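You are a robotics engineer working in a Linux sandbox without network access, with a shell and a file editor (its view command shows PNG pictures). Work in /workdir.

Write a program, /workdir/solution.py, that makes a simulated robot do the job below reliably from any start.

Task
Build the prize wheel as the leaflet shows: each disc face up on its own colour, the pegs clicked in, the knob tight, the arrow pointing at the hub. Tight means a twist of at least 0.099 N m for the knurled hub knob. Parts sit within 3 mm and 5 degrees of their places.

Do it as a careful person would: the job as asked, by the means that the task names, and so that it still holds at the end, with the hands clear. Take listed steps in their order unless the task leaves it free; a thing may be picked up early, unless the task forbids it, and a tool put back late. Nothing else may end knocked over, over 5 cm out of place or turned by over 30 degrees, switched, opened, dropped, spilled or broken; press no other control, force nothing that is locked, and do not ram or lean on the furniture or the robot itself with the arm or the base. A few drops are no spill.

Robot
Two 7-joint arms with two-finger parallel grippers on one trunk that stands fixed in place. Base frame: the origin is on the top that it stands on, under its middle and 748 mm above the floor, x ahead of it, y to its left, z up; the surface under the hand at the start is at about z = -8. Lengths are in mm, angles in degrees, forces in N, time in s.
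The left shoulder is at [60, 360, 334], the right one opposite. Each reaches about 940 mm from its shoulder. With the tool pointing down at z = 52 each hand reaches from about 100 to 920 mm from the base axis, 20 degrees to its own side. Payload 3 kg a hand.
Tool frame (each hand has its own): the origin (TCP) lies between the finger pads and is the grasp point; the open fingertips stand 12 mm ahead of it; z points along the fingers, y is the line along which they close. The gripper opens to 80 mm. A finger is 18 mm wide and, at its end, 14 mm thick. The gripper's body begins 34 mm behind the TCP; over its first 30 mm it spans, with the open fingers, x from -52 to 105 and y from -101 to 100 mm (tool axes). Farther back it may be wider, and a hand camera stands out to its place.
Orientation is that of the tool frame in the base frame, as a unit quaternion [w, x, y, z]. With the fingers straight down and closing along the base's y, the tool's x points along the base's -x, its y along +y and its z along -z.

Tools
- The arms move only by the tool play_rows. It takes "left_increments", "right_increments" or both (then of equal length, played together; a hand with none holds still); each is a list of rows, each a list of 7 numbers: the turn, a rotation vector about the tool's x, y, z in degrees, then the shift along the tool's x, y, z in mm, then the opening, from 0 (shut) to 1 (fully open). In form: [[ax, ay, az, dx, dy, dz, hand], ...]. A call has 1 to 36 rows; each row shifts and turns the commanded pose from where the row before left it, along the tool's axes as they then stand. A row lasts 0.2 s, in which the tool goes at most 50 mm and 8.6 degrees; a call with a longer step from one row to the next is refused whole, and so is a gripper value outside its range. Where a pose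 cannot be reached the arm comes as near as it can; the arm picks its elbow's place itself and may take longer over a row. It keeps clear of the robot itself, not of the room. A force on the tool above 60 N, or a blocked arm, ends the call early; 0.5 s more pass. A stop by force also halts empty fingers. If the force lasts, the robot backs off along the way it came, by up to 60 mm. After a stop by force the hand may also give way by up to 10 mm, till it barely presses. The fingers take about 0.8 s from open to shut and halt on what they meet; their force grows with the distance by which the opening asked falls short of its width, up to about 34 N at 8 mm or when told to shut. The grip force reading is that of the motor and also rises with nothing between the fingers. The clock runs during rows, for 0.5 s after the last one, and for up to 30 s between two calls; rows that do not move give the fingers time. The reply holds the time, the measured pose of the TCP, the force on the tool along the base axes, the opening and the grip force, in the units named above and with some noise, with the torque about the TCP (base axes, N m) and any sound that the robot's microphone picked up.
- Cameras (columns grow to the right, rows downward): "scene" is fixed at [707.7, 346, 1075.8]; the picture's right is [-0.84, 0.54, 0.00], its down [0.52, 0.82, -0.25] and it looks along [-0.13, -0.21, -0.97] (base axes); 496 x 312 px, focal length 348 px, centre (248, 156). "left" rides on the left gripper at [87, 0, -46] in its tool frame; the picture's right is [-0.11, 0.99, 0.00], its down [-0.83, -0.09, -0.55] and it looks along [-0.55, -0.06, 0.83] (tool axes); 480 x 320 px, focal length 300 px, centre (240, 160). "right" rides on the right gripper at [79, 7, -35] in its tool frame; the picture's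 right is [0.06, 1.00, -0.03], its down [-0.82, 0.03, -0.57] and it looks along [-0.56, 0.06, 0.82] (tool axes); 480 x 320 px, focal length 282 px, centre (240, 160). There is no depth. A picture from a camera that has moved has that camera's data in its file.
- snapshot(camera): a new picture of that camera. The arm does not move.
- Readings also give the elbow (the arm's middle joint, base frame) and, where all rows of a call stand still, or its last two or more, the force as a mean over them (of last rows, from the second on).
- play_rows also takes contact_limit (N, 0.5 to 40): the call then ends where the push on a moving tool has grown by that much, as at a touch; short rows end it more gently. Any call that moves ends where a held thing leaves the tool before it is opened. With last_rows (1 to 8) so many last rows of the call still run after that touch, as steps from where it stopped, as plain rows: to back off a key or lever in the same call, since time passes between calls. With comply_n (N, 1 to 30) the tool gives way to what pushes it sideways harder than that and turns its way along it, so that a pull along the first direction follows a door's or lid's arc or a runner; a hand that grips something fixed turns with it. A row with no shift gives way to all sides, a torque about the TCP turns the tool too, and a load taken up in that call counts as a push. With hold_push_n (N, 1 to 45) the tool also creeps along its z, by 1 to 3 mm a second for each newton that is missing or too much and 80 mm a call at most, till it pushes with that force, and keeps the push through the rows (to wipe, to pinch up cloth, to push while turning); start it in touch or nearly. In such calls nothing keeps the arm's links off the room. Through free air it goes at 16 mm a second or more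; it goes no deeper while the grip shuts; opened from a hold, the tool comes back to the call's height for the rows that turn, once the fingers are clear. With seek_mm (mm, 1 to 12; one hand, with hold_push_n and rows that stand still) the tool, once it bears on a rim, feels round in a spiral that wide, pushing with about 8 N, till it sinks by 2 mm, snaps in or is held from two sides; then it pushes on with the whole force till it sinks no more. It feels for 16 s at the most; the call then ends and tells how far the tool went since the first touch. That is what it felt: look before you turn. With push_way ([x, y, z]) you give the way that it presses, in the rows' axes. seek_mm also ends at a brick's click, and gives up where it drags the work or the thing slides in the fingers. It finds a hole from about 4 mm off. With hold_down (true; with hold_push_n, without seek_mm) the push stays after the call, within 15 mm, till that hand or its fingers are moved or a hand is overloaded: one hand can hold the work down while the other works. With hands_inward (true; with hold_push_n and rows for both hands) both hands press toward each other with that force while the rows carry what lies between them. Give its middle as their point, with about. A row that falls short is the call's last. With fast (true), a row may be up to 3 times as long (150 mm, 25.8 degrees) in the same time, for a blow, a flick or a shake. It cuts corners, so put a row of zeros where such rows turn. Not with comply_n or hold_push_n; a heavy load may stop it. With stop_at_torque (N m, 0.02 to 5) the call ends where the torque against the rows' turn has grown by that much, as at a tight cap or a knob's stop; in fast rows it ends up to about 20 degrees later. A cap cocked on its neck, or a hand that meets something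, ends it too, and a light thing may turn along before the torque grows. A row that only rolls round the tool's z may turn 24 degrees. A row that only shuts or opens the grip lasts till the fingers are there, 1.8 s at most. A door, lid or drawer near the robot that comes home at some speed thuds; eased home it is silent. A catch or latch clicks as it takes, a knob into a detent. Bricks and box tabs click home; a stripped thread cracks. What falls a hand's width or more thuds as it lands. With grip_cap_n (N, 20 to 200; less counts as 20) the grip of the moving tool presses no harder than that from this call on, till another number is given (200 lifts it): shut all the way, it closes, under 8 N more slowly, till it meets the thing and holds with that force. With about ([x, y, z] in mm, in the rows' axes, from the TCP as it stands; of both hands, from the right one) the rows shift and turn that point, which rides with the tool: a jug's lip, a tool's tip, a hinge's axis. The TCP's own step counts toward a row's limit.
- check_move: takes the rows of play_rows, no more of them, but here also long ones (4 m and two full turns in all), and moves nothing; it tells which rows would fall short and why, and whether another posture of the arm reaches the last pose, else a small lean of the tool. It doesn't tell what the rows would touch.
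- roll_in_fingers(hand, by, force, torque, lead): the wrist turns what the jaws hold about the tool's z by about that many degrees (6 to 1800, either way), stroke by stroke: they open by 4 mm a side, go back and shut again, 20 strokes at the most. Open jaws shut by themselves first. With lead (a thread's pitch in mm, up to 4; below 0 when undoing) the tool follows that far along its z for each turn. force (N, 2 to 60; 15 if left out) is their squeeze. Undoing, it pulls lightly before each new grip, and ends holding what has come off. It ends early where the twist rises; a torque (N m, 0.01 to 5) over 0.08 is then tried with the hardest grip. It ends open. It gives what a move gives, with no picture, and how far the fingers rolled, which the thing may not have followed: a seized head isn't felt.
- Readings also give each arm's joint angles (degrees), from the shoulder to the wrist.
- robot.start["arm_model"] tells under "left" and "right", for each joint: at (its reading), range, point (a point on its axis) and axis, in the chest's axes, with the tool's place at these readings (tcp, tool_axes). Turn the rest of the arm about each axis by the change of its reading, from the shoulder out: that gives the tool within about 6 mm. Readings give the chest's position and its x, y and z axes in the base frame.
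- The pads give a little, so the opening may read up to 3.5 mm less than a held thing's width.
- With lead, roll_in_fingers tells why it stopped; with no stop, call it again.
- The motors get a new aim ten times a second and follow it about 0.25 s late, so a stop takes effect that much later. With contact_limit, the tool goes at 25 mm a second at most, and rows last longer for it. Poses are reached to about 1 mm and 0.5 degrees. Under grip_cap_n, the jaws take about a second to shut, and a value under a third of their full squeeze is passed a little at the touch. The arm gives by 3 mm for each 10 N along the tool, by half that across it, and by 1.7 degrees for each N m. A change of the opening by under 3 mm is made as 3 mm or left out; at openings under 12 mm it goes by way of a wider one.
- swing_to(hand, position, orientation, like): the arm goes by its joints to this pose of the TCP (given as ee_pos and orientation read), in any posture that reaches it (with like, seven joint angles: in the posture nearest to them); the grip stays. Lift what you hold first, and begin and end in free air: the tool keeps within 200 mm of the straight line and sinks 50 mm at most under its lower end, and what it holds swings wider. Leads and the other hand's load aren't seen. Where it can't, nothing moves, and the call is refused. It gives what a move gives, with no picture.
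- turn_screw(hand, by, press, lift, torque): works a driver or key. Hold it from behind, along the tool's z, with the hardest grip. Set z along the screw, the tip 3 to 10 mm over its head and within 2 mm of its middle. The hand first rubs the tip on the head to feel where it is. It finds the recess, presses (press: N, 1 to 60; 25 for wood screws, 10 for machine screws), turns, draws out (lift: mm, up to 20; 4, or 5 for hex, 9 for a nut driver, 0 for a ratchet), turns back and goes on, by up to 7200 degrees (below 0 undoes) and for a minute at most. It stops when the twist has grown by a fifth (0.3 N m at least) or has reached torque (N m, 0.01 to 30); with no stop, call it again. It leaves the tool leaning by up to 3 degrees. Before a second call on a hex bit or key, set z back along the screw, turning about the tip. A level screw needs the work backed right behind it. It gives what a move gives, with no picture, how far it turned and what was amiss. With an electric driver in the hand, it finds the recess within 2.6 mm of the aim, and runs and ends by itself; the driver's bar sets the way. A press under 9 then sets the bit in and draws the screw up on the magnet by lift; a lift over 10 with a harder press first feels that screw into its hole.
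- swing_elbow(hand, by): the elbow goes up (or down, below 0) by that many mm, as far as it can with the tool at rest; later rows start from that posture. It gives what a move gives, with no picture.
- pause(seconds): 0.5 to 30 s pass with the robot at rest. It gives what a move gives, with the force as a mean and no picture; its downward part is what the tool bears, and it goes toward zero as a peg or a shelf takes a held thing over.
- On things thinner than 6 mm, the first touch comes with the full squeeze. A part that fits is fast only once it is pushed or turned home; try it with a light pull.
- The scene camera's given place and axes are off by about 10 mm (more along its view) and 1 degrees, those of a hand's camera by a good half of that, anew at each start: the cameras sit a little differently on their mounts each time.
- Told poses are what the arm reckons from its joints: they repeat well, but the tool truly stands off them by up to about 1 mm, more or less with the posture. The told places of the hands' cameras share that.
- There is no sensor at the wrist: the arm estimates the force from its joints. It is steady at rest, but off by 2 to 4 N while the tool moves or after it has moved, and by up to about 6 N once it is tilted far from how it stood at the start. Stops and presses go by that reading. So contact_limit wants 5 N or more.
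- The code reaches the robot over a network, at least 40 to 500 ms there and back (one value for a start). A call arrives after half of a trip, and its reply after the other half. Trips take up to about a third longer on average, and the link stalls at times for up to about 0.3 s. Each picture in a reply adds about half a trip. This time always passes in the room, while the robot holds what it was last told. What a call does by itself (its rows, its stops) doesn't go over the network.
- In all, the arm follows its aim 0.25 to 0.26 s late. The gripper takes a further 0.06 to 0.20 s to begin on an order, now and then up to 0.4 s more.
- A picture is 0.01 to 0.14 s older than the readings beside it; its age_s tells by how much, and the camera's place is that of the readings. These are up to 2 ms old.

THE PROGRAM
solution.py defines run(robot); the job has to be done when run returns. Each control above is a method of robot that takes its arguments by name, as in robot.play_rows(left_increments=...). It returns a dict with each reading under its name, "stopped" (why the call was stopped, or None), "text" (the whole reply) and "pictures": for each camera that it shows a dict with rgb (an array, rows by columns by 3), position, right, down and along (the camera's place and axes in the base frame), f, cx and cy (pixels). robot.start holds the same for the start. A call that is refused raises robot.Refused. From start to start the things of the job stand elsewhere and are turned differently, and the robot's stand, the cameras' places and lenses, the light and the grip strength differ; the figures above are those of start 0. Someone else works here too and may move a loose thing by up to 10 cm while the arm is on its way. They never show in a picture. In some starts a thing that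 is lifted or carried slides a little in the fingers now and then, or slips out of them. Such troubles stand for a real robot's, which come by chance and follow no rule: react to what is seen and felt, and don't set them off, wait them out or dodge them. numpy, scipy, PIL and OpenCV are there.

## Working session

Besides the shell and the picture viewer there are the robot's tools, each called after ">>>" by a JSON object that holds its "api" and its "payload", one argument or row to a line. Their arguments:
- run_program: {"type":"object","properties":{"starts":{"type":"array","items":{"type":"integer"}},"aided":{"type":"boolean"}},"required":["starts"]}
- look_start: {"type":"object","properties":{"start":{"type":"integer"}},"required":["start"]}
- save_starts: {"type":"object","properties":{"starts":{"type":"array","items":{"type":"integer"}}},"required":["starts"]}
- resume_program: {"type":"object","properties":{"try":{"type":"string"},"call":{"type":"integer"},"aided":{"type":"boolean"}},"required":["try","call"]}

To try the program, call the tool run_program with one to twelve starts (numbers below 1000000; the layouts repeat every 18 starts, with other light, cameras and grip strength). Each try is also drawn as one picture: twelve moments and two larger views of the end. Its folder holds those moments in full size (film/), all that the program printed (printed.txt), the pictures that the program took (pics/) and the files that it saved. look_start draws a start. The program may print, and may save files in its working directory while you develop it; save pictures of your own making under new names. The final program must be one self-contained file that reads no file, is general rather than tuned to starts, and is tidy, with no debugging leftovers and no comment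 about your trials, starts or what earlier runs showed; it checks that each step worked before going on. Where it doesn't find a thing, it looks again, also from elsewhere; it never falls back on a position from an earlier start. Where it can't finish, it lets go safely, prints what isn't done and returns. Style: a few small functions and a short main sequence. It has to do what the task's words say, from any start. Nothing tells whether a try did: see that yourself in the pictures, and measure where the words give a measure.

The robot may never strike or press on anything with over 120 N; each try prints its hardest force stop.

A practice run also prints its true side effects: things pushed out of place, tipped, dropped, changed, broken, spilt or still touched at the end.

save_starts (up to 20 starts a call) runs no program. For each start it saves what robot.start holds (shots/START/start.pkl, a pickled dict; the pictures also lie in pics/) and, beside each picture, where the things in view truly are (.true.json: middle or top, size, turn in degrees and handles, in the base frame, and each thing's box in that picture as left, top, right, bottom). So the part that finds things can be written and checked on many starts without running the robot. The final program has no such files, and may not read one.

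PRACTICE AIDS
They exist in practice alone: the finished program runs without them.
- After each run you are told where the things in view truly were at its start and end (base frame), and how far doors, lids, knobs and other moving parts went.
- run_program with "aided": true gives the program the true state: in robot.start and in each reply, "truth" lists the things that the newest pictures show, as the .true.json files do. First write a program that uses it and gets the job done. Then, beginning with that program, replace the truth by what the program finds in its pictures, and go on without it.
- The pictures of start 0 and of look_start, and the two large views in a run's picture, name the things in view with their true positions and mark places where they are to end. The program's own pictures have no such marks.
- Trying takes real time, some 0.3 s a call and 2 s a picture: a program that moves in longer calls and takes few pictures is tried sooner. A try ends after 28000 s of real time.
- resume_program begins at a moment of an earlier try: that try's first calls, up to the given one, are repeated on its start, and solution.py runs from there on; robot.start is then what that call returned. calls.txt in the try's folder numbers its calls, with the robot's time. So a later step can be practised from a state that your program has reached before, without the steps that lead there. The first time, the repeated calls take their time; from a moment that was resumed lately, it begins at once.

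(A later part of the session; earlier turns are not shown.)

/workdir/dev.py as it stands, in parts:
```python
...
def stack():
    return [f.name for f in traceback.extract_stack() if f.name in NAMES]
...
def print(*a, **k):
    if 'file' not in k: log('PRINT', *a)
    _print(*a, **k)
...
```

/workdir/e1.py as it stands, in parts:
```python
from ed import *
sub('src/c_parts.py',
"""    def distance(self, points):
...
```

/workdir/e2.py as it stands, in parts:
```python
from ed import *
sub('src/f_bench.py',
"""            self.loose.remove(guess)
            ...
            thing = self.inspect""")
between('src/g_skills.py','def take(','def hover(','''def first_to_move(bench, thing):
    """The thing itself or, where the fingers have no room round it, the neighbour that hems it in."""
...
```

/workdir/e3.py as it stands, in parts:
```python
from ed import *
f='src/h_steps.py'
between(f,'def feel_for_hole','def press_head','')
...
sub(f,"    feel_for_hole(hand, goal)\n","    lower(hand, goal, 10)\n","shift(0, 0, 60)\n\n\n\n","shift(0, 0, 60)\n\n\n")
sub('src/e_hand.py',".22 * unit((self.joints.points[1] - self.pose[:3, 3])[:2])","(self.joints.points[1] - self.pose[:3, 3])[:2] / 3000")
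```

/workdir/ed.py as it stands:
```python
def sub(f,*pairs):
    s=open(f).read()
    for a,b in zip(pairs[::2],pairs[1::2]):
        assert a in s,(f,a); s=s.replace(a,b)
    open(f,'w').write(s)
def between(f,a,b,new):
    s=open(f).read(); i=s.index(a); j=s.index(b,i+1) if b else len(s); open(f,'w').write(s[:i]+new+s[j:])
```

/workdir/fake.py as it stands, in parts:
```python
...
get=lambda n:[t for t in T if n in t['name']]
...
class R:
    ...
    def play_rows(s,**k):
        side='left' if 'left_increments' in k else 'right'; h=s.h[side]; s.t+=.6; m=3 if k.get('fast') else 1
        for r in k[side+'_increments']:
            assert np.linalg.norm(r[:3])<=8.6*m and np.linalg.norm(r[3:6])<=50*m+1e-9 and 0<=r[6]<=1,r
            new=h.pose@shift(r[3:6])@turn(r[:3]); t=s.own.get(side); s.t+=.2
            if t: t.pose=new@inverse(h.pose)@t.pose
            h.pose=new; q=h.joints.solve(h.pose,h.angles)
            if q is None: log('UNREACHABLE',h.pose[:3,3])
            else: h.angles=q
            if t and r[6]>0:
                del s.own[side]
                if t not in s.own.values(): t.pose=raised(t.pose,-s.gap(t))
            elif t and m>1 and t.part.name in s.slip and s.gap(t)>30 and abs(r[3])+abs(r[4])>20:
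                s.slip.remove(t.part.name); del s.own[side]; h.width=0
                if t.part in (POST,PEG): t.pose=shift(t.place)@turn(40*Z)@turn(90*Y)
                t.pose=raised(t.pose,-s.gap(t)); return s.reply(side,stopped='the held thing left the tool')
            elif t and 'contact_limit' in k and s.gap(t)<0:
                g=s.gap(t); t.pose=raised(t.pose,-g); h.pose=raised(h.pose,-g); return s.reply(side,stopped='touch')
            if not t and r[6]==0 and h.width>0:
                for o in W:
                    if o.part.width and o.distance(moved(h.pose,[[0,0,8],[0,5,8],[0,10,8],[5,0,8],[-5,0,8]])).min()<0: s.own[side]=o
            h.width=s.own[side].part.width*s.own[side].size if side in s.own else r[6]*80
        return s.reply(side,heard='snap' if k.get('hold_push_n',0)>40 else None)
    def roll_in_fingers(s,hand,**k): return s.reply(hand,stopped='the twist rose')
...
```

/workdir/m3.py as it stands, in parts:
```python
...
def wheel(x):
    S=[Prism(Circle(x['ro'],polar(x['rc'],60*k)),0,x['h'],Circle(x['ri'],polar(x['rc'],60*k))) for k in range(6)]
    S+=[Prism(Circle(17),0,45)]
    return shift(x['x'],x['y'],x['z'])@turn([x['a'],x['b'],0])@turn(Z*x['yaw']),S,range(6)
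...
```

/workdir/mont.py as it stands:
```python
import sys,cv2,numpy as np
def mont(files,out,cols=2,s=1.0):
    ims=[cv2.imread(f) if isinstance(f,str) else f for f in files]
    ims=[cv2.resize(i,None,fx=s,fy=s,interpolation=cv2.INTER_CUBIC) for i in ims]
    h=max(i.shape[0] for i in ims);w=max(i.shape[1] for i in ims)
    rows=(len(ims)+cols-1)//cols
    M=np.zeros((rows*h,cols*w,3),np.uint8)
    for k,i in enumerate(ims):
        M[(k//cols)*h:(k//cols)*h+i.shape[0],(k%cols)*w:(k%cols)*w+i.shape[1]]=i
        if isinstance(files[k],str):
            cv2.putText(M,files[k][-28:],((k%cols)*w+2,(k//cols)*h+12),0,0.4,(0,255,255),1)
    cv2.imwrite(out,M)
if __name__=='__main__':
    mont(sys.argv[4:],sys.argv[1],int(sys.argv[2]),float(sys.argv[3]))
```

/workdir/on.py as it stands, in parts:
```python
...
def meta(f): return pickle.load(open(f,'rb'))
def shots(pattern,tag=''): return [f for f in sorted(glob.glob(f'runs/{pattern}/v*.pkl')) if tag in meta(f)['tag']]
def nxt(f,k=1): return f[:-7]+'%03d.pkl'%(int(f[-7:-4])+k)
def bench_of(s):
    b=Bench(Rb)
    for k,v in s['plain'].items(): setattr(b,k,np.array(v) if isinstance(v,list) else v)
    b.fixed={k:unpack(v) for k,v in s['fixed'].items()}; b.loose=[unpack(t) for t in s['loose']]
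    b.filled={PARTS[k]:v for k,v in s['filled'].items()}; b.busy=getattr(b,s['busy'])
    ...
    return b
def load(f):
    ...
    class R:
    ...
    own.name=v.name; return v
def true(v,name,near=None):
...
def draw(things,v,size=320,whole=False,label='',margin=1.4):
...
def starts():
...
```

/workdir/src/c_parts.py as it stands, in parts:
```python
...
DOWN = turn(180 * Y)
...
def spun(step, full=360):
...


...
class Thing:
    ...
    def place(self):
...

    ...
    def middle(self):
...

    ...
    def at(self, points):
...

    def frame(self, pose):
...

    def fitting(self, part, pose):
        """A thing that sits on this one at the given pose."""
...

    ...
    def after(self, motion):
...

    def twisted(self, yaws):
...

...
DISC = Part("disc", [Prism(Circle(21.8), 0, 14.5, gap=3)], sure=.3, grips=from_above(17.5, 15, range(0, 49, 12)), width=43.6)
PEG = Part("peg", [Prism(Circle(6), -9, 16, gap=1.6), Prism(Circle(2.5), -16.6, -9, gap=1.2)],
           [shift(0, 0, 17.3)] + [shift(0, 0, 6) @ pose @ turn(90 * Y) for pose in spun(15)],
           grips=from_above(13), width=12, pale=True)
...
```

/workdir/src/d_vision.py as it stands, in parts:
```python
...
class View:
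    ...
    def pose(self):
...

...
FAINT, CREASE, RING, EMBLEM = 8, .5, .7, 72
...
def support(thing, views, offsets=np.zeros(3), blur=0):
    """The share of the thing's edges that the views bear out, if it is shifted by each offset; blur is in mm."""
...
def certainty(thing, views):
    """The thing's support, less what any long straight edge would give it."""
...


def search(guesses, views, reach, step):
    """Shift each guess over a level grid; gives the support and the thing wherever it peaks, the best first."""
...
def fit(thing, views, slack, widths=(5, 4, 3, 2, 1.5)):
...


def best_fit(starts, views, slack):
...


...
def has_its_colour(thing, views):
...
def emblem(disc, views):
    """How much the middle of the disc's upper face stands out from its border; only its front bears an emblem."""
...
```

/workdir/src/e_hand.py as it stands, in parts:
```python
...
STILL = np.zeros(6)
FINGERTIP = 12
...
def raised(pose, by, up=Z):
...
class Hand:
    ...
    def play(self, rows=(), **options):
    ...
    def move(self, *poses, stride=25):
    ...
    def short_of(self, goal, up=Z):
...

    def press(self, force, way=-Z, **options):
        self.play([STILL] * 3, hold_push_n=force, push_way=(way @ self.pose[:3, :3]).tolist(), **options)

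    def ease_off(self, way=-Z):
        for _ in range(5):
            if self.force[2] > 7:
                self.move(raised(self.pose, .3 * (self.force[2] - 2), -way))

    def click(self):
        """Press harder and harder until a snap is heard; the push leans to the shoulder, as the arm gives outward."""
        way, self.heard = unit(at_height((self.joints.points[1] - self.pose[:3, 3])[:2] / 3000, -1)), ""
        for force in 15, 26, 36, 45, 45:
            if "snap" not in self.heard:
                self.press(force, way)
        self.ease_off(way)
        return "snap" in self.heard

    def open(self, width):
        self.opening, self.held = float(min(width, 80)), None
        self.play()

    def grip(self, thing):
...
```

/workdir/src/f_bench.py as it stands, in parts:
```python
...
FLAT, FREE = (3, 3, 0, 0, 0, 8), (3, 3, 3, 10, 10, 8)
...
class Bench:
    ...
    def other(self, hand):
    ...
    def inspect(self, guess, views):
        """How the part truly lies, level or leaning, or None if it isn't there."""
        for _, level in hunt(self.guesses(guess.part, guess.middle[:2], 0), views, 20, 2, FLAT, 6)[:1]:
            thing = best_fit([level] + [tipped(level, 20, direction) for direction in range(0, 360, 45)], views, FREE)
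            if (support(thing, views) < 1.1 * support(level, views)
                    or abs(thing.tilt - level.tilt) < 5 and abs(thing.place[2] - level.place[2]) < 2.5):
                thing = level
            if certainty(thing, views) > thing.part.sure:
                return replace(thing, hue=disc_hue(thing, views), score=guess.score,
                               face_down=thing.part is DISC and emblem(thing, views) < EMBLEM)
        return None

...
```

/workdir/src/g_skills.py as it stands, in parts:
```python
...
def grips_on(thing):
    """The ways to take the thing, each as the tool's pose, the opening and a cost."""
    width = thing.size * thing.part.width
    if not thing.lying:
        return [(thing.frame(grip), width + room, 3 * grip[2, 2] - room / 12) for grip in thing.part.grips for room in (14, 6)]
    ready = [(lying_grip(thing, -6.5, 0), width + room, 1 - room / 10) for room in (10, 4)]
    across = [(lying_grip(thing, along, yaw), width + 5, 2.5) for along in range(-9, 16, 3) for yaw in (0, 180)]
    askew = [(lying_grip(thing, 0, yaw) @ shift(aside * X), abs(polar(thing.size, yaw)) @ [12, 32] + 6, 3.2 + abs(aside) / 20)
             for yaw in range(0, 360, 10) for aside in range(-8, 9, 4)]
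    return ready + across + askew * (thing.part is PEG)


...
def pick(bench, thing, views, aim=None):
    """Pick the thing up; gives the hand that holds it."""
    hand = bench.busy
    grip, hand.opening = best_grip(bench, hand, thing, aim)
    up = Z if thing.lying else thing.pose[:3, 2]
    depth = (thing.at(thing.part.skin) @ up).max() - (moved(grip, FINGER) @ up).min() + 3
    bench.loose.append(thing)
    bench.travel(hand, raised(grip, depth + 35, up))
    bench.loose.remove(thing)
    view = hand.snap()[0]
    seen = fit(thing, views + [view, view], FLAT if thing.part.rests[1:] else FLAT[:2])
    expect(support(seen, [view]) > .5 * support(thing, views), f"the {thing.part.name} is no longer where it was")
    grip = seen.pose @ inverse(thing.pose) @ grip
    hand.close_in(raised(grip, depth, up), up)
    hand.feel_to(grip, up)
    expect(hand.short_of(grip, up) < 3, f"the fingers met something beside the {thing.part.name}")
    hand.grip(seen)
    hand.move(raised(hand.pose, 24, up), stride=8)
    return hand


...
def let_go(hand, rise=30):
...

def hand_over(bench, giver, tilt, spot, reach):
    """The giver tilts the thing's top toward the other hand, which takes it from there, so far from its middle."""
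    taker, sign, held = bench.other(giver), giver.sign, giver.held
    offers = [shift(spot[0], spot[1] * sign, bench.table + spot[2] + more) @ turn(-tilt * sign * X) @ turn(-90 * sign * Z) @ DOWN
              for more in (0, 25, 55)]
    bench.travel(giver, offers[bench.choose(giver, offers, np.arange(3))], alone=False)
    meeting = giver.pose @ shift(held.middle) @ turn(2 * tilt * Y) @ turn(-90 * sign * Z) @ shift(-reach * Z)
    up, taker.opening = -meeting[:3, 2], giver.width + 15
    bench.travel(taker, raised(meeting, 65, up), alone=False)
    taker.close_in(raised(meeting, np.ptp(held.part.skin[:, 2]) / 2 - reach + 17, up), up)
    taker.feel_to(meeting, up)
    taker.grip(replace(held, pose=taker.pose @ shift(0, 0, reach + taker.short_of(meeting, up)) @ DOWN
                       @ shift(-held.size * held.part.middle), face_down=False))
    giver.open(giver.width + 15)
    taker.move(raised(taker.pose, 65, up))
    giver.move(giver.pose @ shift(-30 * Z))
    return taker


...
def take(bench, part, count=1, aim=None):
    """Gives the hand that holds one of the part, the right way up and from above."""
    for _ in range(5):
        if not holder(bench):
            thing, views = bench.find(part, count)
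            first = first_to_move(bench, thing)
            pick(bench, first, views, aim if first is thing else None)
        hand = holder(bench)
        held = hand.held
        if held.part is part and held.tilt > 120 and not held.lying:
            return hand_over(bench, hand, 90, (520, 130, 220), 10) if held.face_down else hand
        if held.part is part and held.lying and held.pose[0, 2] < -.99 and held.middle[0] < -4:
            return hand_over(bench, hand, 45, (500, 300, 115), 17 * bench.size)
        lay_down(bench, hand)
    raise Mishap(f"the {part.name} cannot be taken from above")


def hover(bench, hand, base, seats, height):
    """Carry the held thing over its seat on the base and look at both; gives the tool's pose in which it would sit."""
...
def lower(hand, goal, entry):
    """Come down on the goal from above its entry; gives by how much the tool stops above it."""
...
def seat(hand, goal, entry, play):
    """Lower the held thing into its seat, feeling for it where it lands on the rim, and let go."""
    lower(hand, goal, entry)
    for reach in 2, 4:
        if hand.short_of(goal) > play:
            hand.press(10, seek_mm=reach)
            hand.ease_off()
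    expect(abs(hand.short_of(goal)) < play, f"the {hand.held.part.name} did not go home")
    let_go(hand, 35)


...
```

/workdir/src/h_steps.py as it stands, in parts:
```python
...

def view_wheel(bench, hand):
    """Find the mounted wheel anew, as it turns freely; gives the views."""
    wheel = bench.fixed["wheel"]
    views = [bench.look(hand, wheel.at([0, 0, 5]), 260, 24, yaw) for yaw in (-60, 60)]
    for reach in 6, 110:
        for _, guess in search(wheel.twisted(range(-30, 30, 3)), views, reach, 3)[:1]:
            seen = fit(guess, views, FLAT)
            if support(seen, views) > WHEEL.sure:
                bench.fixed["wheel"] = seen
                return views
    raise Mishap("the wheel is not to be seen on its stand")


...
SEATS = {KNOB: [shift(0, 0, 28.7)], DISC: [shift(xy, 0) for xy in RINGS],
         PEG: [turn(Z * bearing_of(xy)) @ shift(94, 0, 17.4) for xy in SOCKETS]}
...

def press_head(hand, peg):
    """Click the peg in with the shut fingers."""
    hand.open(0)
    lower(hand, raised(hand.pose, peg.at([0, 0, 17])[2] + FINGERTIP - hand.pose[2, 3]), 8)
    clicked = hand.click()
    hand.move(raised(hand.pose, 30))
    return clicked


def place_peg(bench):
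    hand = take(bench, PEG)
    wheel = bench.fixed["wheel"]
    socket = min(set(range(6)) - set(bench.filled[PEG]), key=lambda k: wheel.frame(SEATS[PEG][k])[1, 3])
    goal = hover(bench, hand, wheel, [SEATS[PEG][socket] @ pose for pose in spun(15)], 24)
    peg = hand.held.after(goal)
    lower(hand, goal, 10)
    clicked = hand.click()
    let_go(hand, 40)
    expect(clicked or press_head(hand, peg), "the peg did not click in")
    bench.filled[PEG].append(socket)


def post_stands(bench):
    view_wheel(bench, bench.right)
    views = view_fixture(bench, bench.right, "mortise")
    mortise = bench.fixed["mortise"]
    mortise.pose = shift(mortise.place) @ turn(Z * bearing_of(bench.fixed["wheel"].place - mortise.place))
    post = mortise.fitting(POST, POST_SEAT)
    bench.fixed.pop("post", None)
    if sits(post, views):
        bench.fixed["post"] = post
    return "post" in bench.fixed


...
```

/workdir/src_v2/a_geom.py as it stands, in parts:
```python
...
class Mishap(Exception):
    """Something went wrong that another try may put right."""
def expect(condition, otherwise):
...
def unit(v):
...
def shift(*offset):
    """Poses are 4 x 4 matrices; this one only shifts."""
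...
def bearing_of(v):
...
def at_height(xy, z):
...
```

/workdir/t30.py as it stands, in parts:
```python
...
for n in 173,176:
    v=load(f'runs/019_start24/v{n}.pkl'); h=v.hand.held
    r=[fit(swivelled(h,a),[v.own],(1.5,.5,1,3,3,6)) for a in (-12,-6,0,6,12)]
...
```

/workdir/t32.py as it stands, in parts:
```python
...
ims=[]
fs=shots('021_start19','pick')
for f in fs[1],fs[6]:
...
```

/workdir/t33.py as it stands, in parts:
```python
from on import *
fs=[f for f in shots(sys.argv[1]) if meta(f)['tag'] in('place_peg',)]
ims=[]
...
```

View /tmp/m.png

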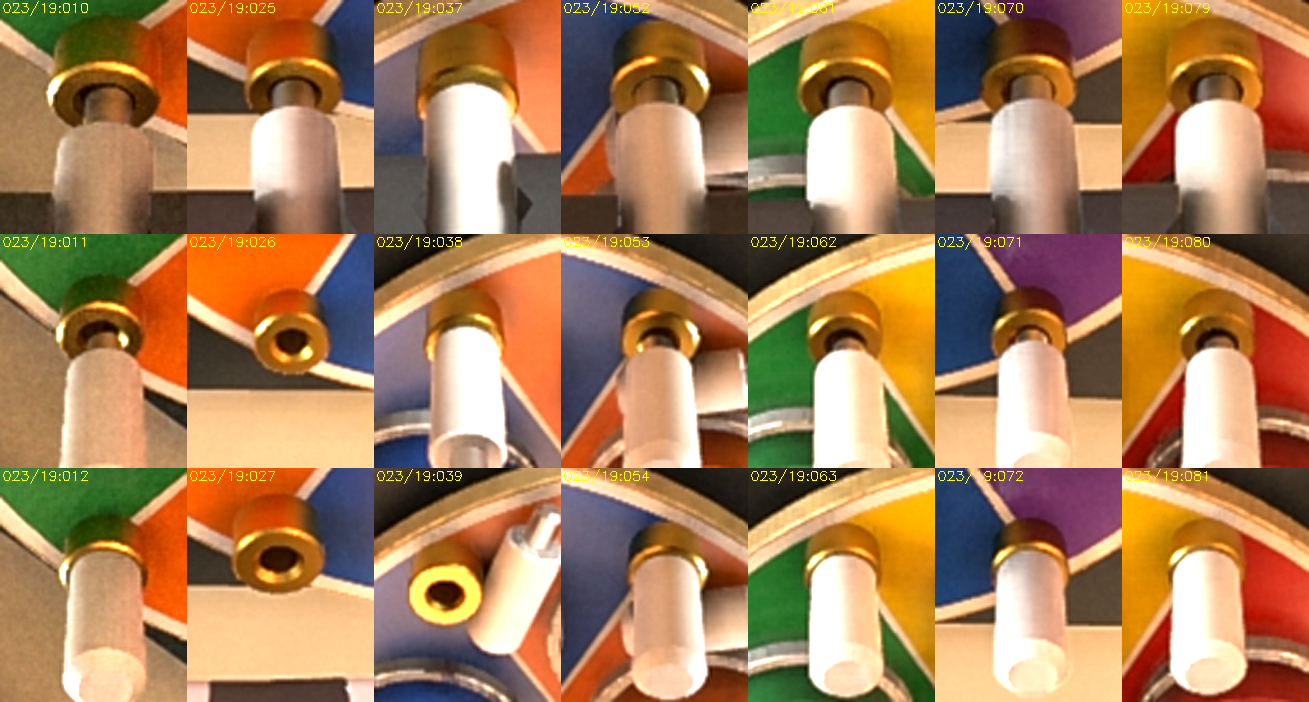

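```bash
cd /workdir && cat > t35.py <<'E'
from on import *
for run in '017_start18','019_start18','019_start24','019_start27','021_start19','023_start19':
    seen={}
    for f in shots(run):
        m=meta(f)
        if 'view_wheel' not in m['tag'] and 'mortise' not in m['tag'] and 'arrow_p' not in m['tag'] and m['tag']!='place_peg' and 'hover' not in m['tag']: continue
        w=[t for t in m['truth'] if 'six' in t['name']]
        for t in m['truth']:
            if w and 'rim peg' in t['name']:
                d=np.subtract(t['centre'],w[0]['centre'])
                if 85<np.hypot(*d[:2])<102 and 5<d[2]<10: seen.setdefault(round((bearing_of(d)-w[0]['yaw'])/30)%12,[]).append((t['tilt'],w[0]['tilt']))
    print(run,{k:sorted(set(v)) for k,v in seen.items()})
print({k:[(t['name'],t['tilt']) for t in T if t.get('tilt',0)>115] for k,T in starts().items() if any(t.get('tilt',0)>115 for t in T)})
E
./py t35.py | cut -c1-700
```

```text
017_start18 {1: [(0, 0)], 11: [(0, 0), (1, 0)]}
019_start18 {9: [(0, 0), (1, 0)], 11: [(3, 0), (4, 0), (5, 0)], 1: [(1, 0)], 5: [(1, 0)], 3: [(4, 0)]}
019_start24 {9: [(0, 0), (1, 0)], 7: [(1, 0)], 11: [(0, 0), (1, 0)], 5: [(0, 0), (1, 0)], 1: [(1, 0), (2, 0)], 3: [(0, 0), (1, 0)]}
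019_start27 {5: [(0, 0), (1, 0)], 3: [(0, 0)], 9: [(1, 0), (2, 0)]}
021_start19 {}
023_start19 {5: [(0, 0), (1, 0), (1, 1), (1, 2), (2, 0), (2, 1), (2, 2), (4, 0)], 7: [(0, 0), (1, 0), (1, 1), (2, 1)], 3: [(0, 0), (1, 0), (2, 2)], 9: [(1, 0), (2, 0)], 1: [(1, 0)]}
{}
```

```bash
cd /workdir && sed -i "s/.append((t\['tilt'\],w\[0\]\['tilt'\]))/.append(f\"{int(f[-7:-4])}:{t['tilt']}\"+(f\"(r{np.hypot(*d[:2]):.0f} z{d[2]:.0f} a{(bearing_of(d)-w[0]['yaw'])%60:.0f})\" if t['tilt']>2 else ''))/; s/{k:sorted(set(v)) for k,v in seen.items()}/{k:' '.join(v) for k,v in seen.items() if any('(' in x for x in v)}/" t35.py && ./py t35.py | cut -c1-1200; sed -n '/pegs_are_in/,/post_stands/p' runs/019_start18/log.txt | grep -A9 "HOVER goal \[604\|HOVER goal \[542" | head -0;  sed -n '/pegs_are_in/,/post_stands/p' runs/019_start18/log.txt | grep "press\|let_go.open\|PIC.*hover" | tail -n 22 | sed 's/, / /g; s/  */ /g; s/q \[[^]]*\]//' | cut -c1-110
```

```text
017_start18 {}
019_start18 {11: '113:5(r96 z9 a31) 114:5(r96 z9 a31) 121:5(r96 z9 a31) 122:4(r96 z9 a31) 123:4(r96 z9 a31) 130:4(r96 z9 a31) 131:4(r96 z9 a30) 132:4(r96 z9 a30) 136:4(r96 z9 a30) 137:3(r96 z9 a30) 138:3(r96 z9 a30) 142:3(r96 z9 a30) 143:3(r96 z9 a30) 153:3(r96 z9 a30) 154:3(r96 z9 a31) 155:3(r96 z9 a31) 161:3(r96 z9 a31) 164:3(r96 z9 a31) 165:3(r96 z9 a31) 169:3(r96 z9 a31) 170:3(r96 z9 a31) 171:3(r96 z9 a31) 172:3(r96 z9 a31) 173:3(r96 z9 a31) 174:3(r96 z9 a31) 175:3(r96 z9 a31) 176:3(r96 z9 a31)', 3: '154:4(r96 z9 a30) 155:4(r96 z9 a30) 161:4(r96 z9 a30) 164:4(r96 z9 a30) 165:4(r96 z9 a30) 169:4(r96 z9 a30) 170:4(r96 z9 a30) 171:4(r96 z9 a30) 172:4(r96 z9 a30) 173:4(r96 z9 a30) 174:4(r96 z9 a30) 175:4(r96 z9 a30) 176:4(r96 z9 a30)'}
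019_start24 {}
019_start27 {}
021_start19 {}
023_start19 {5: '12:4(r93 z8 a30) 13:4(r93 z8 a30) 14:4(r93 z8 a30) 24:4(r93 z8 a30) 25:2 26:2 27:1 28:1 29:1 36:1 37:1 38:1 39:1 40:1 41:1 51:1 52:1 53:1 54:1 55:1 56:1 60:1 61:1 62:1 63:1 64:1 65:1 69:1 70:2 71:1 72:0 73:0 74:0 78:0 79:2 80:0 81:0 82:0 83:0'}
{}
 475 900.4 r press.move 1 [416.9 -0.6 63.8] F [5.2 1.7 4.2] w 10.8  
 476 901.8 r let_go.open 1 [416.8 -0.6 63.7] F [2.5 1.1 0.7] w 19.8  
 497 938.2 l let_go.open 1 [540.4 259.2 18.5] F [0.6 1.0 -0.6] w 19.5  
 527 987.3 PIC 130 right place_peg.hover
 532 994.6 r place_peg.press 7 [606.8 36.7 57.8] F [-3.7 -4.7 34.4] w 11.7  {'heard': 'snap'}
 533 995.4 r press.move 1 [606.8 36.2 58.1] F [6.1 1.3 15.7] w 11.7  
 534 996.3 r press.move 1 [606.7 35.3 58.4] F [9.4 2.6 7.5] w 11.7  
 535 997.2 r press.move 1 [606.7 35.1 58.4] F [9.2 2.3 6.3] w 11.7  
 536 998.6 r let_go.open 1 [606.7 34.8 58.4] F [3.4 0.7 1.7] w 20.7  
 571 1057.8 PIC 136 right place_peg.hover
 576 1065.4 r place_peg.press 7 [450.9 92.9 63.2] F [-1.7 -3.2 42.3] w 10.8  {'heard': 'snap'}
 577 1066.2 r press.move 1 [450.0 92.0 63.4] F [1.6 1.9 21.1] w 10.9  
 578 1067.0 r press.move 1 [448.8 90.7 63.8] F [2.4 1.0 10.4] w 10.9  
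 579 1067.9 r press.move 1 [448.1 90.5 63.9] F [2.0 0.9 6.6] w 10.9  
 580 1069.3 r let_go.open 1 [448.0 90.4 64.0] F [1.5 -1.0 1.5] w 19.9  
 622 1144.7 l let_go.open 1 [540.1 260.9 18.1] F [1.4 1.4 -0.6] w 19.7  
 652 1193.8 PIC 153 right place_peg.hover
 657 1201.0 r place_peg.press 7 [545.7 111.1 58.5] F [-2.8 -3.1 33.5] w 11.0  {'heard': 'snap'}
 658 1201.8 r press.move 1 [545.2 111.1 58.8] F [4.2 3.2 16.8] w 11.0  
 659 1202.6 r press.move 1 [544.7 111.3 59.1] F [5.4 6.7 7.9] w 11.0  
 660 1203.4 r press.move 1 [543.7 111.6 59.2] F [5.0 7.5 5.9] w 11.0  
 661 1204.9 r let_go.open 1 [543.4 111.7 59.1] F [1.1 0.2 1.7] w 20.0  
```

```bash
cd /workdir && cat > t36.py <<'E'
from on import *
E=[];F=[];H=[]
for run in '019_start18','019_start24','019_start27','021_start19','023_start19':
    fs=shots(run,'pegs_are_in.take_stock')
    for f,g in list(zip(fs[::2],fs[1::2]))[:7]:
        vs=[load(f),load(g)]; w=vs[0].bench.fixed['wheel']
        w=fit(search(w.twisted(range(-30,30,3)),vs,15,3)[0][1],vs,FLAT)
        for k in range(6):
            p=w.fitting(PEG,SEATS[PEG][k]); s=best_fit([p.after(shift(0,0,h)) for h in (0,4,8)],vs,(.5,.5,2,2,2))
            T=[t for v in vs for t in true(v,'rim peg') if np.linalg.norm(p.place-t['centre'])<9]
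            row=(certainty(s,vs),support(s,vs),s.place[2]-p.place[2],s.tilt,T[0]['tilt'] if T else -1,has_its_colour(s,vs))
            (H if T and T[0]['centre'][2]-p.place[2]>3 else F if T or k in vs[0].bench.filled[PEG] else E).append(row)
for n,A in ('empty',E),('full',F),('high',H):
    A=np.array(A,float); print(n,len(A)); print(np.percentile(A,[0,5,50,95,100],axis=0))
F=np.array(F); print(F[F[:,4]>2][:,3:5].T); print(np.sort(F[(F[:,4]<2)&(F[:,4]>=0)][:,3])[-8:])
E
./py t36.py
```

```text
empty 139
[[ 0.02  0.03 -5.89  0.54 -1.    0.  ]
 [ 0.05  0.06 -4.49  1.02 -1.    0.  ]
 [ 0.12  0.15 -1.21  3.62 -1.    0.  ]
 [ 0.21  0.23  5.97  6.82 -1.    1.  ]
 [ 0.29  0.29  7.19  8.9  -1.    1.  ]]
full 70
[[ 0.25  0.27 -1.41  0.24 -1.    1.  ]
 [ 0.26  0.28 -0.77  0.53 -1.    1.  ]
 [ 0.39  0.41 -0.06  1.56  1.    1.  ]
 [ 0.44  0.48  1.54  3.18  3.55  1.  ]
 [ 0.48  0.52  3.43  4.12  5.    1.  ]]
high 1
[[0.4  0.42 5.11 1.44 1.   1.  ]
 [0.4  0.42 5.11 1.44 1.   1.  ]
 [0.4  0.42 5.11 1.44 1.   1.  ]
 [0.4  0.42 5.11 1.44 1.   1.  ]
 [0.4  0.42 5.11 1.44 1.   1.  ]]
[[2.43 2.03 1.59 0.98 0.65 3.44]
 [5.   4.   4.   3.   3.   4.  ]]
[2.57 2.68 2.8  3.01 3.15 3.17 3.18 3.44]
```

```bash
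cd /workdir
cat > e4.py <<'E'
from ed import *
between('src/e_hand.py','    def press(','    def open(','''    def ease_off(self, way=-Z):
        for _ in range(5):
            if self.force[2] > 7:
                self.move(raised(self.pose, .33 * self.force[2], -way))

    def seek(self, reach):
        self.play([STILL] * 7, hold_push_n=10, push_way=(-self.pose[2, :3]).tolist(), seek_mm=reach)
        self.ease_off()

    def click(self):
        """Press on until a snap is heard or the hand sinks too far; the push leans to the shoulder, as the arm gives outward."""
        way, start = unit(at_height((self.joints.points[1] - self.pose[:3, 3])[:2] / 3000, -1)), self.pose
        for _ in range(14):
            if "snap" not in self.heard and self.force[2] < 47 and self.short_of(start) > -9:
                self.move(raised(self.pose, 3, way))
        self.ease_off(way)

''')
sub('src/g_skills.py',"""            hand.press(10, seek_mm=reach)
            hand.ease_off()
""","            hand.seek(reach)\n",
"return [(thing.frame(grip), width","return [(thing.frame(DOWN @ grip if thing.tilt > 90 else grip), width",
"up = Z if thing.lying else thing.pose[:3, 2]","up = Z if thing.lying else thing.pose[:3, 2] * np.sign(thing.pose[2, 2])",
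"""        if held.part is part and held.tilt > 120 and not held.lying:
            return hand_over(bench, hand, 90, (520, 130, 220), 10) if held.face_down else hand
        if held.part is part and held.lying and held.pose[0, 2] < -.99 and held.middle[0] < -4:
            return hand_over(bench, hand, 45, (500, 300, 115), 17 * bench.size)
""","""        if held.part is part and not held.lying:
            return hand_over(bench, hand, 90, (520, 130, 220)) if held.face_down else hand
        if held.part is part and held.pose[0, 2] < -.99 and held.middle[0] < -4:
            return hand_over(bench, hand, 45, (500, 300, 115))
""",
'''def hand_over(bench, giver, tilt, spot, reach):
    """The giver tilts the thing's top toward the other hand, which takes it from there, so far from its middle."""
    taker, sign, held = bench.other(giver), giver.sign, giver.held
''','''def hand_over(bench, giver, tilt, spot):
    """The giver tilts the thing's top toward the other hand, which takes it from there."""
    taker, sign, held = bench.other(giver), giver.sign, giver.held
    reach = 10 if held.part is DISC else 17 * held.size
''')
sub('src/f_bench.py',"face_down=thing.part is DISC and emblem(thing, views) < EMBLEM)","face_down=emblem(thing, views) < EMBLEM if thing.part is DISC else thing.tilt > 140)")
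sub('src/c_parts.py',"[shift(0, 0, 17.3)] + [","[shift(0, 0, 17.3), shift(0, 0, 17) @ DOWN] + [")
f='src/h_steps.py'
between(f,'def press_head','def post_stands','''def press_head(hand, peg):
    """Click in with the shut fingers a peg that only went part of the way."""
    hand.open(0)
    height = lower(hand, raised(hand.pose, peg.at([0, 0, 17])[2] + FINGERTIP - hand.pose[2, 3]), 8)
    expect(height > -4, "the peg fell out of its socket")
    hand.click()
    hand.move(raised(hand.pose, 30))
    expect("snap" in hand.heard or height < 0, "the peg did not click in")


def place_peg(bench):
    hand = take(bench, PEG)
    wheel, hand.heard = bench.fixed["wheel"], ""
    socket = min(set(range(6)) - set(bench.filled[PEG]), key=lambda k: wheel.frame(SEATS[PEG][k])[1, 3])
    for offset in (0, 0), (1.7, 0), (-1.7, 0), (0, 1.4), (0, -1.4), (3, 0), (-3, 0):
        goal = hover(bench, hand, wheel, [SEATS[PEG][socket] @ pose for pose in spun(180)], 24) @ shift(offset, 0)
        touch = lower(hand, goal, 10)
        hand.click()
        if "snap" in hand.heard or hand.short_of(goal) < touch - 3.2:
            break
    else:
        raise Mishap("the peg does not go into its socket")
    let_go(hand, 40)
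    if "snap" not in hand.heard:
        press_head(hand, wheel.fitting(PEG, SEATS[PEG][socket]))
    bench.filled[PEG].append(socket)


''')
sub(f,'''                bench.fixed["wheel"] = seen
''','''                bench.fixed["wheel"], bench.fixed["stand"].place[:2] = seen, seen.place[:2]
''')
sub('fake.py',"heard='snap' if k.get('hold_push_n',0)>40 else None","heard='snap' if 'click' in stack() else None")
E
./py e4.py; python3 build.py limit=2000; ./smoke.sh "9 flip=1" "10 slip=bearing,wheel,post,disc"
```

```text
1521 lines
   1 Mishap: no disc is to be seen
   1 Mishap: the disc is no longer where it was
   1 Mishap: no disc is to be seen
   1 end 1106.800000000084 calls 839 pics 269
   1 cpu 181 [('wh', 0, 0, 20), ('be', 0, 0, 1), ('kn', 0, 0, 47), ('po', -57, 117, 0), ('di', -11, 59, 20), ('di', -45, -39, 20), ('di', 12, -59, 20), ('di', -57, 20, 20), ('di', 61, -21, 20), ('di', 46, 39, 20), ('pe', -87, -17, 36), ('pe', 57, -66, 36), ('pe', -58, 67, 36), ('pe', -29, -83, 36), ('pe', 86, 16, 36), ('pe', 28, 83, 36), ('ar', -57, 117, 57)]
   1 Mishap: the bearing slipped out of the fingers
   1 Mishap: the wheel slipped out of the fingers
   1 Mishap: the disc slipped out of the fingers
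   1 Mishap: the disc is no longer where it was
   2 Mishap: the fingers shut without the disc
   1 Mishap: the disc is no longer where it was
   2 Mishap: the fingers shut without the disc
   1 Not done: disc, peg, disc, post, arrow
   1 end 601.8000000000045 calls 447 pics 139
   1 cpu 143 [('wh', 0, 0, 20), ('be', 0, 0, 1), ('kn', 0, 0, 47), ('po', 163, -360, -5), ('di', 0, -60, 20), ('di', 19, 243, -5), ('di', 53, 30, 20), ('di', 53, -30, 20), ('di', 0, 60, 20), ('di', -52, -30, 20), ('pe', 160, 260, 11), ('pe', 210, 260, 11), ('pe', 260, 260, 11), ('pe', 160, 360, 11), ('pe', 210, 360, 0), ('pe', 260, 360, 0), ('ar', 90, 386, -5)]
```

```bash
cd /workdir && for d in 10 9; do grep "INSPECT\|BEST\|PRINT\|UNREACH" /tmp/dry$d/log.txt | grep -B3 -m3 "no longer\|without\|no disc" | sed 's/, / /g; s/  */ /g; s/\[ /[/g' | cut -c1-150; echo; done
```

```text
 289 356.6 BEST_GRIP [470. 481.9 8.6] x [0. -1. -0.] open 55 crowd 0.3 z [-0. 0. -1.]
 320 393.4 INSPECT guess [375. 52.8 29.2] 0.57 -> disc [370.3 58.6 29.2] tilt 0 c 0.35
 320 393.4 BEST_GRIP [370.3 58.6 48.5] x [0.8 -0.5 0.4] open 55 crowd 1.6 z [0.4 -0.2 -0.9]
 322 396.4 PRINT Mishap: the disc is no longer where it was
 339 421.0 INSPECT guess [372.4 54.8 29.2] 0.51 -> disc [367.9 54.8 28.2] tilt 18 c 0.39
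 339 421.0 BEST_GRIP [372.2 59. 46.6] x [0.9 0.5 0.1] open 55 crowd 1.3 z [0.1 -0. -1. ]
 346 429.8 PRINT Mishap: the fingers shut without the disc
 365 464.0 INSPECT guess [372.6 55.1 29.2] 0.50 -> disc [370. 54.1 27.3] tilt 12 c 0.41
 365 464.0 BEST_GRIP [369. 58.1 46.2] x [-0.3 0.9 0.2] open 47 crowd 4.0 z [-0.1 0.2 -1. ]
 372 472.8 PRINT Mishap: the fingers shut without the disc

 315 404.8 BEST_GRIP [388. 420.1 11.8] x [-0.9 0. 0.4] open 55 crowd 1.7 z [-0.4 0. -0.9]
 365 469.8 INSPECT guess [509.9 451.1 4.1] 0.71 -> disc [510. 451. 4.1] tilt 0 c 0.74
 365 469.8 BEST_GRIP [510. 451. 20.5] x [-1. 0. -0.] open 55 crowd 0.1 z [0. -0. -1.]
 411 526.0 PRINT Mishap: no disc is to be seen
 445 565.8 INSPECT guess [575.5 41.7 29.5] 0.34 -> disc [583.6 39.2 29.9] tilt 16 c 0.32
 445 565.8 BEST_GRIP [578.3 38.6 48.4] x [-0.9 0.3 0.2] open 47 crowd 3.3 z [-0.1 0.2 -1. ]
 447 568.0 PRINT Mishap: the disc is no longer where it was
--
 512 663.6 INSPECT guess [582.8 39.7 29.5] 0.41 -> None 
 517 672.4 INSPECT guess [510.6 77.6 29.5] 0.24 -> None 
 528 687.2 INSPECT guess [583.4 49.1 29.5] 0.30 -> None 
 535 697.0 PRINT Mishap: no disc is to be seen
```

```bash
cd /workdir && for d in 10 9; do grep "TAKE_ST\|PRINT\|LOWER" /tmp/dry$d/log.txt | sed 's/, / /g; s/  */ /g; s/\[ /[/g' | cut -c1-100 | sed -n '6,24p'; echo; done; sed -n '/^ 30[0-9] /,/^ 320 /p' /tmp/dry10/log.txt | grep -A5 SCAN | cut -c1-100 | head; grep "PIC" /tmp/dry9/log.txt | awk '$1>378 && $1<392'
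```

```text
 165 203.6 TAKE_STOCK {'knob': [0] 'disc': [] 'peg': []}
 178 219.4 PRINT Mishap: the disc slipped out of the fingers
 183 225.0 TAKE_STOCK {'knob': [0] 'disc': [] 'peg': []}
 207 253.8 LOWER 0.2 off [-0.1 -0.1]
 213 261.4 TAKE_STOCK {'knob': [0] 'disc': [2] 'peg': []}
 231 283.2 LOWER 0.0 off [-0. -0.]
 237 290.0 TAKE_STOCK {'knob': [0] 'disc': [2 5] 'peg': []}
 255 313.8 LOWER 0.2 off [-0. -0.]
 261 320.4 TAKE_STOCK {'knob': [0] 'disc': [2 5 3] 'peg': []}
 279 343.2 LOWER 0.3 off [-0. 0.]
 285 349.8 TAKE_STOCK {'knob': [0] 'disc': [2 5 3 4] 'peg': []}
 303 372.8 LOWER 0.1 off [0.1 0. ]
 309 379.4 TAKE_STOCK {'knob': [0] 'disc': [2 5 3 4 0] 'peg': []}
 322 396.4 PRINT Mishap: the disc is no longer where it was
 328 406.2 TAKE_STOCK {'knob': [0] 'disc': [2 5 3 4 0] 'peg': []}
 346 429.8 PRINT Mishap: the fingers shut without the disc
 352 440.0 TAKE_STOCK {'knob': [0] 'disc': [2 5 3 4 0] 'peg': []}
 372 472.8 PRINT Mishap: the fingers shut without the disc
 378 483.0 TAKE_STOCK {'knob': [0] 'disc': [2 5 3 4 0] 'peg': []}

 145 187.2 TAKE_STOCK {'knob': [0] 'disc': [5] 'peg': []}
 174 228.4 LOWER 4.3 off [0. -0.]
 181 239.0 TAKE_STOCK {'knob': [0] 'disc': [5] 'peg': []}
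 229 300.2 LOWER 0.1 off [0. 0.]
 235 306.8 TAKE_STOCK {'knob': [0] 'disc': [5 2] 'peg': []}
 279 360.4 LOWER 0.1 off [0.1 0. ]
 285 366.8 TAKE_STOCK {'knob': [0] 'disc': [5 2 4] 'peg': []}
 329 423.0 LOWER 0.3 off [-0.1 -0. ]
 335 431.4 TAKE_STOCK {'knob': [0] 'disc': [5 2 4 0] 'peg': []}
 379 486.6 LOWER 0.1 off [0.1 -0.1]
 385 493.2 TAKE_STOCK {'knob': [0] 'disc': [5 2 4 0 1] 'peg': []}
 411 526.0 PRINT Mishap: no disc is to be seen
 416 532.0 TAKE_STOCK {'knob': [0] 'disc': [5 2 4 0 1] 'peg': []}
 447 568.0 PRINT Mishap: the disc is no longer where it was
 453 578.2 TAKE_STOCK {'knob': [0] 'disc': [5 2 4 0 1] 'peg': []}
 480 620.6 LOWER 4.6 off [0. 0.1]
 487 631.2 TAKE_STOCK {'knob': [0] 'disc': [5 2 4 0 1] 'peg': []}
 535 697.0 PRINT Mishap: no disc is to be seen
 540 703.0 TAKE_STOCK {'knob': [0] 'disc': [5 2 4 0 1] 'peg': []}

 316  388.8 SCAN 
        0.57 hue -90 disc [375.   52.8  29.2] tilt 0
 317  391.0    r travel.fly 8 [380.3 121.  136.7] F [0, 0, 0] w 38.69916666666666 q [  0  74 -10 102
 317  391.0 TRAVEL miss 0.1
 318  391.0 PIC 97 right place_disc.take.find.look_round.look
 319  393.4    r travel.fly 9 [366.7  19.2 152.6] F [0, 0, 0] w 38.69916666666666 q [  0 142  -3  28
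 383  490.8 PIC 126 left discs_are_in.take_stock.view_wheel.look
 385  493.2 PIC 127 left discs_are_in.take_stock.view_wheel.look
 388  498.4 PIC 128 right place_disc.take.find.scan.look
 390  500.4 PIC 129 right place_disc.take.find.scan.look
```

```bash
cd /workdir && rm -f runs/dry_start10 runs/dry_start9; ln -s /tmp/dry10 runs/dry_start10; ln -s /tmp/dry9 runs/dry_start9; cat > t37.py <<'E'
from on import *
ims=[]
for f in 'runs/dry_start10/v097.pkl','runs/dry_start9/v127.pkl':
    v=load(f); w=v.bench.fixed['wheel']; ims.append(draw(list(w.load),v,400,True))
mont(ims,'/tmp/m.png',2)
E
./py t37.py; rm runs/dry_start10 runs/dry_start9; grep -A7 SCAN /tmp/dry10/log.txt | grep "SCAN\|hue" | sed -n '/ 18[0-9]  \| 19[0-9]  /,$p' | cut -c1-70 | head -12;  grep "INSPECT" /tmp/dry10/log.txt | grep disc | cut -c1-100 | head -7
```

```text
 189  231.4 SCAN 
        0.70 hue 0 disc [273.  377.   -7.9] tilt 0
        0.68 hue -127 disc [470.  481.9  -7.9] tilt 0
        0.74 hue -90 disc [385.1 403.9  -7.9] tilt 0
        0.74 hue 127 disc [452.1 296.6   3.6] tilt 0
        0.69 hue 9 disc [361.  254.1  -7.9] tilt 0
        0.35 hue -126 disc [470.1 473.8   3.6] tilt 0
 316  388.8 SCAN 
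        0.57 hue -90 disc [375.   52.8  29.2] tilt 0
 335  416.0 SCAN 
        0.51 hue -90 disc [372.4  54.8  29.2] tilt 0
 361  459.0 SCAN 
 169  209.6 INSPECT guess [446.9 344.9   3.6] 0.74 -> disc [446.9 344.9   3.6] tilt 0 c 0.76
 193  237.0 INSPECT guess [385.1 403.9  -7.9] 0.74 -> disc [384.9 403.9  -7.9] tilt 0 c 0.76
 217  267.4 INSPECT guess [452.1 296.6   3.6] 0.74 -> disc [452.  296.6   3.6] tilt 0 c 0.72
 241  296.8 INSPECT guess [273.  377.   -7.9] 0.70 -> disc [272.9 376.8  -7.9] tilt 0 c 0.73
 265  326.8 INSPECT guess [361.  254.1  -7.9] 0.69 -> disc [361.  253.8  -7.9] tilt 0 c 0.75
 289  356.6 INSPECT guess [470.  481.9  -7.9] 0.68 -> disc [470.  481.9  -7.9] tilt 0 c 0.74
 320  393.4 INSPECT guess [375.   52.8  29.2] 0.57 -> disc [370.3  58.6  29.2] tilt 0 c 0.35
```

View /tmp/m.png

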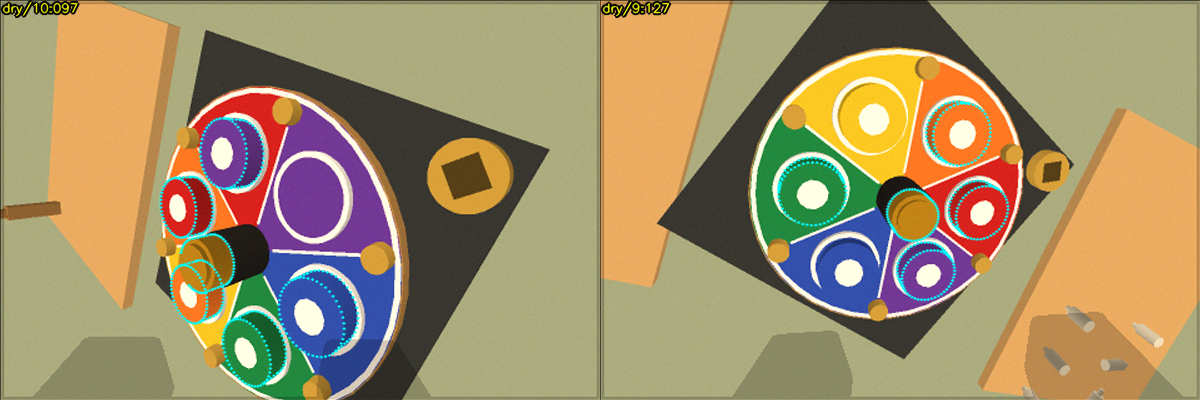

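```bash
cd /workdir && for r in 017_start18 019_start18 019_start19 019_start24 019_start27; do sed -n '/discs_are_in/,/pegs_are_in/p' runs/$r/log.txt | grep "PICK\|HOVER\|LOWER" | sed 's/  */ /g; s/\[ /[/g; s/ \]/]/g' | sed -E 's/.*PICK held (\[[^]]*\]).*/\1/; s/.*HOVER.*held (\[[^]]*\]).*ERR (\[[^]]*\]).*/>\1 e\2/; s/.*LOWER ([^ ]*) .*/L\1;/' | tr '\n' ' ' | tr ';' '\n'; done; cat > t38.py <<'E'
from on import *
for run in sorted({f.split('/')[1] for f in shots('01[6-9]*','place_disc.hover')}):
    fs=shots(run,'place_disc.hover'); b=bench_of(meta(nxt(fs[0],-3))['state'])
    print(run,'field',np.sort(b.hues[abs(b.hues)<40]),'scan',np.sort([t.hue for t in b.loose if t.part is DISC and abs(t.hue)<40]),'close',np.sort([h for f in fs for h in [load(f).hand.held.hue] if abs(h)<40]))
E
./py t38.py
```

```text
[0.2 0. 17.8] >[-1.6 -0.3 17.8] e[0.7 -0.8 0.2] L-0.6
 [0.5 0. 18.1] >[-0.2 0. 18.1] e[-0.3 -1.1 0.6] L-0.2
 [0.3 0. 18.1] >[-1.1 -0. 18.1] e[-0.2 0.6 0.9] L-0.2
 [0.4 0. 17.6] >[1.8 -0. 17.6] e[-0.6 -0.6 0.1] L0.2
 [-0. 0. 17.8] >[-1. -0.2 17.8] e[-0.2 -1.1 0.6] L0.3
 [-0.2 0. 17.8] >[-0.8 -0.3 17.8] e[-0. -1.2 -0.3] L-0.7
 [0.2 0. 18.3] >[-1.4 0.4 18.3] e[1.1 -1.2 0.7] L-0.1
 [-0.1 0. 18.] >[0.3 0.2 18.] e[-0.3 0.6 0.7] L-0.0
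 [0.2 0. 17.8] >[0.6 0.3 17.8] e[-1.7 -0.5 0.8] L-0.0
 [-8.3 0. 19.4] >[-7.3 0.6 19.4] e[1.4 -0.6 2.7] L1.9
 [-4.5 0. 19.] >[-4.4 0.1 19.] e[-1.1 0.6 2.3] L2.7
 [-12.8 0. 17.4] [0.8 0. 17.8] >[0.6 0.2 17.8] e[-0.2 -0.3 0.1] L-0.3
 [-3.9 0. 19.6] >[-3.7 0.4 19.6] e[-1.4 -0.3 0.7] L-0.3
 [0.6 0. 17.3] >[0.8 0.2 17.3] e[-0.4 -0.4 0.] L1.7
 [-4.5 0. 18.4] >[-4.1 -0.1 18.4] e[-0.8 -0.5 -0.] L-0.2
 [-0.2 0. 17.1] >[-0.2 -0.1 17.1] e[-1.4 -1. 0.5] L-0.3
 [0.4 0. 17.2] >[0.7 0.3 17.2] e[-1.5 0.3 0.4] L1.8
 [-4.2 0. 18.9] >[-5.1 -0.3 18.9] e[-0.5 -1.2 0.2] L-0.3
 [-4. 0. 19.2] >[-4.5 -0. 19.2] e[-0.3 -0.1 0.9] L-0.8
 [-12.2 0. 17.1] [-0.8 0. 18.] >[-2.2 -0.1 18.] e[0.9 -0.9 0.4] L-0.3
 [-0.3 0. 16.1] >[-1.5 -0.3 16.1] e[0.4 -1.4 -0.7] L1.3
 [0.4 0. 16.9] >[1.1 -0. 16.9] e[5.2 2. -2.2] L1.0
 [0.2 0. 16.5] >[-1.3 -0.2 16.5] e[1.2 0.7 -0.9] L2.7
 [-3.2 0. 17.9] >[-1. -0.5 17.9] e[-1.5 -0.3 2.4] L5.1
 [-3.5 0. 18.6] >[-4.2 -0.6 18.6] e[0.3 -1.2 -0.8] L0.1
 [-3.4 0. 18.] >[-2.5 -0.2 18.] e[-1.8 -0.4 -0.1] L0.2
 [-14.5 0. 12.8] [-3.6 0. 17.9] >[-3.5 -0.5 17.9] e[-0.8 -0.7 -1.2] L1.0
 [-11. 0. 16.2] [0.2 0. 16.7] >[0.8 -0.1 16.7] e[-1.5 -0.1 -1.] L3.3
 [-8.1 0. 18.] >[-8. 0. 18.] e[-0.5 -0.3 -0.3] L0.2
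 [0.3 0. 16.3] >[-1.4 -0.3 16.3] e[0.7 0.6 0.8] L-0.5
 [-3.2 0. 17.7] >[-3.2 -0.2 17.7] e[-0.4 1.1 0.3] L0.1
 [-0. 0. 16.5] >[-1.6 -0.3 16.5] e[0.6 0.7 0.4] L0.7
 [-0.2 0. 16.7] >[-2.1 -0.4 16.7] e[0.4 0.9 1.1] L-0.5
 [-3.8 0. 18.] >[-4.4 -0.2 18.] e[0.4 1. 0.7] L-0.7
 [0.2 0. 16.6] >[-1.4 -0.4 16.6] e[0. 0.3 0.4] L-0.3
 016_start18 field [ 0.69  6.97 25.12] scan [ 4.42  7.99 26.74] close []
016_start25 field [ 0.74  7.09 23.42] scan [-0.28  5.55 21.4 ] close [21.4]
017_start18 field [ 0.64  7.15 25.  ] scan [ 4.41  8.08 27.42] close [ 4.41  8.08 27.42]
017_start24 field [ 2.17 10.91 31.43] scan [ 3.62 12.43 36.57] close []
017_start25 field [ 0.67  7.14 22.86] scan [-0.27  5.59 21.32] close [-0.3]
019_start18 field [ 0.56  7.62 24.48] scan [ 4.54  9.02 30.51] close [ 1.16  7.7   7.89  9.86 26.73]
019_start19 field [-37.2    1.43   6.28  23.73] scan [ 1.59  8.71 25.53] close [ 1.41  7.13 25.07]
019_start24 field [ 1.98 10.87 31.58] scan [ 3.47 12.46 36.44] close [ 3.54 11.07 12.16 35.54]
019_start27 field [ 2.04  6.15 25.02] scan [ 0.45  9.36 33.32] close [ 0.47  6.42 25.  ]
```

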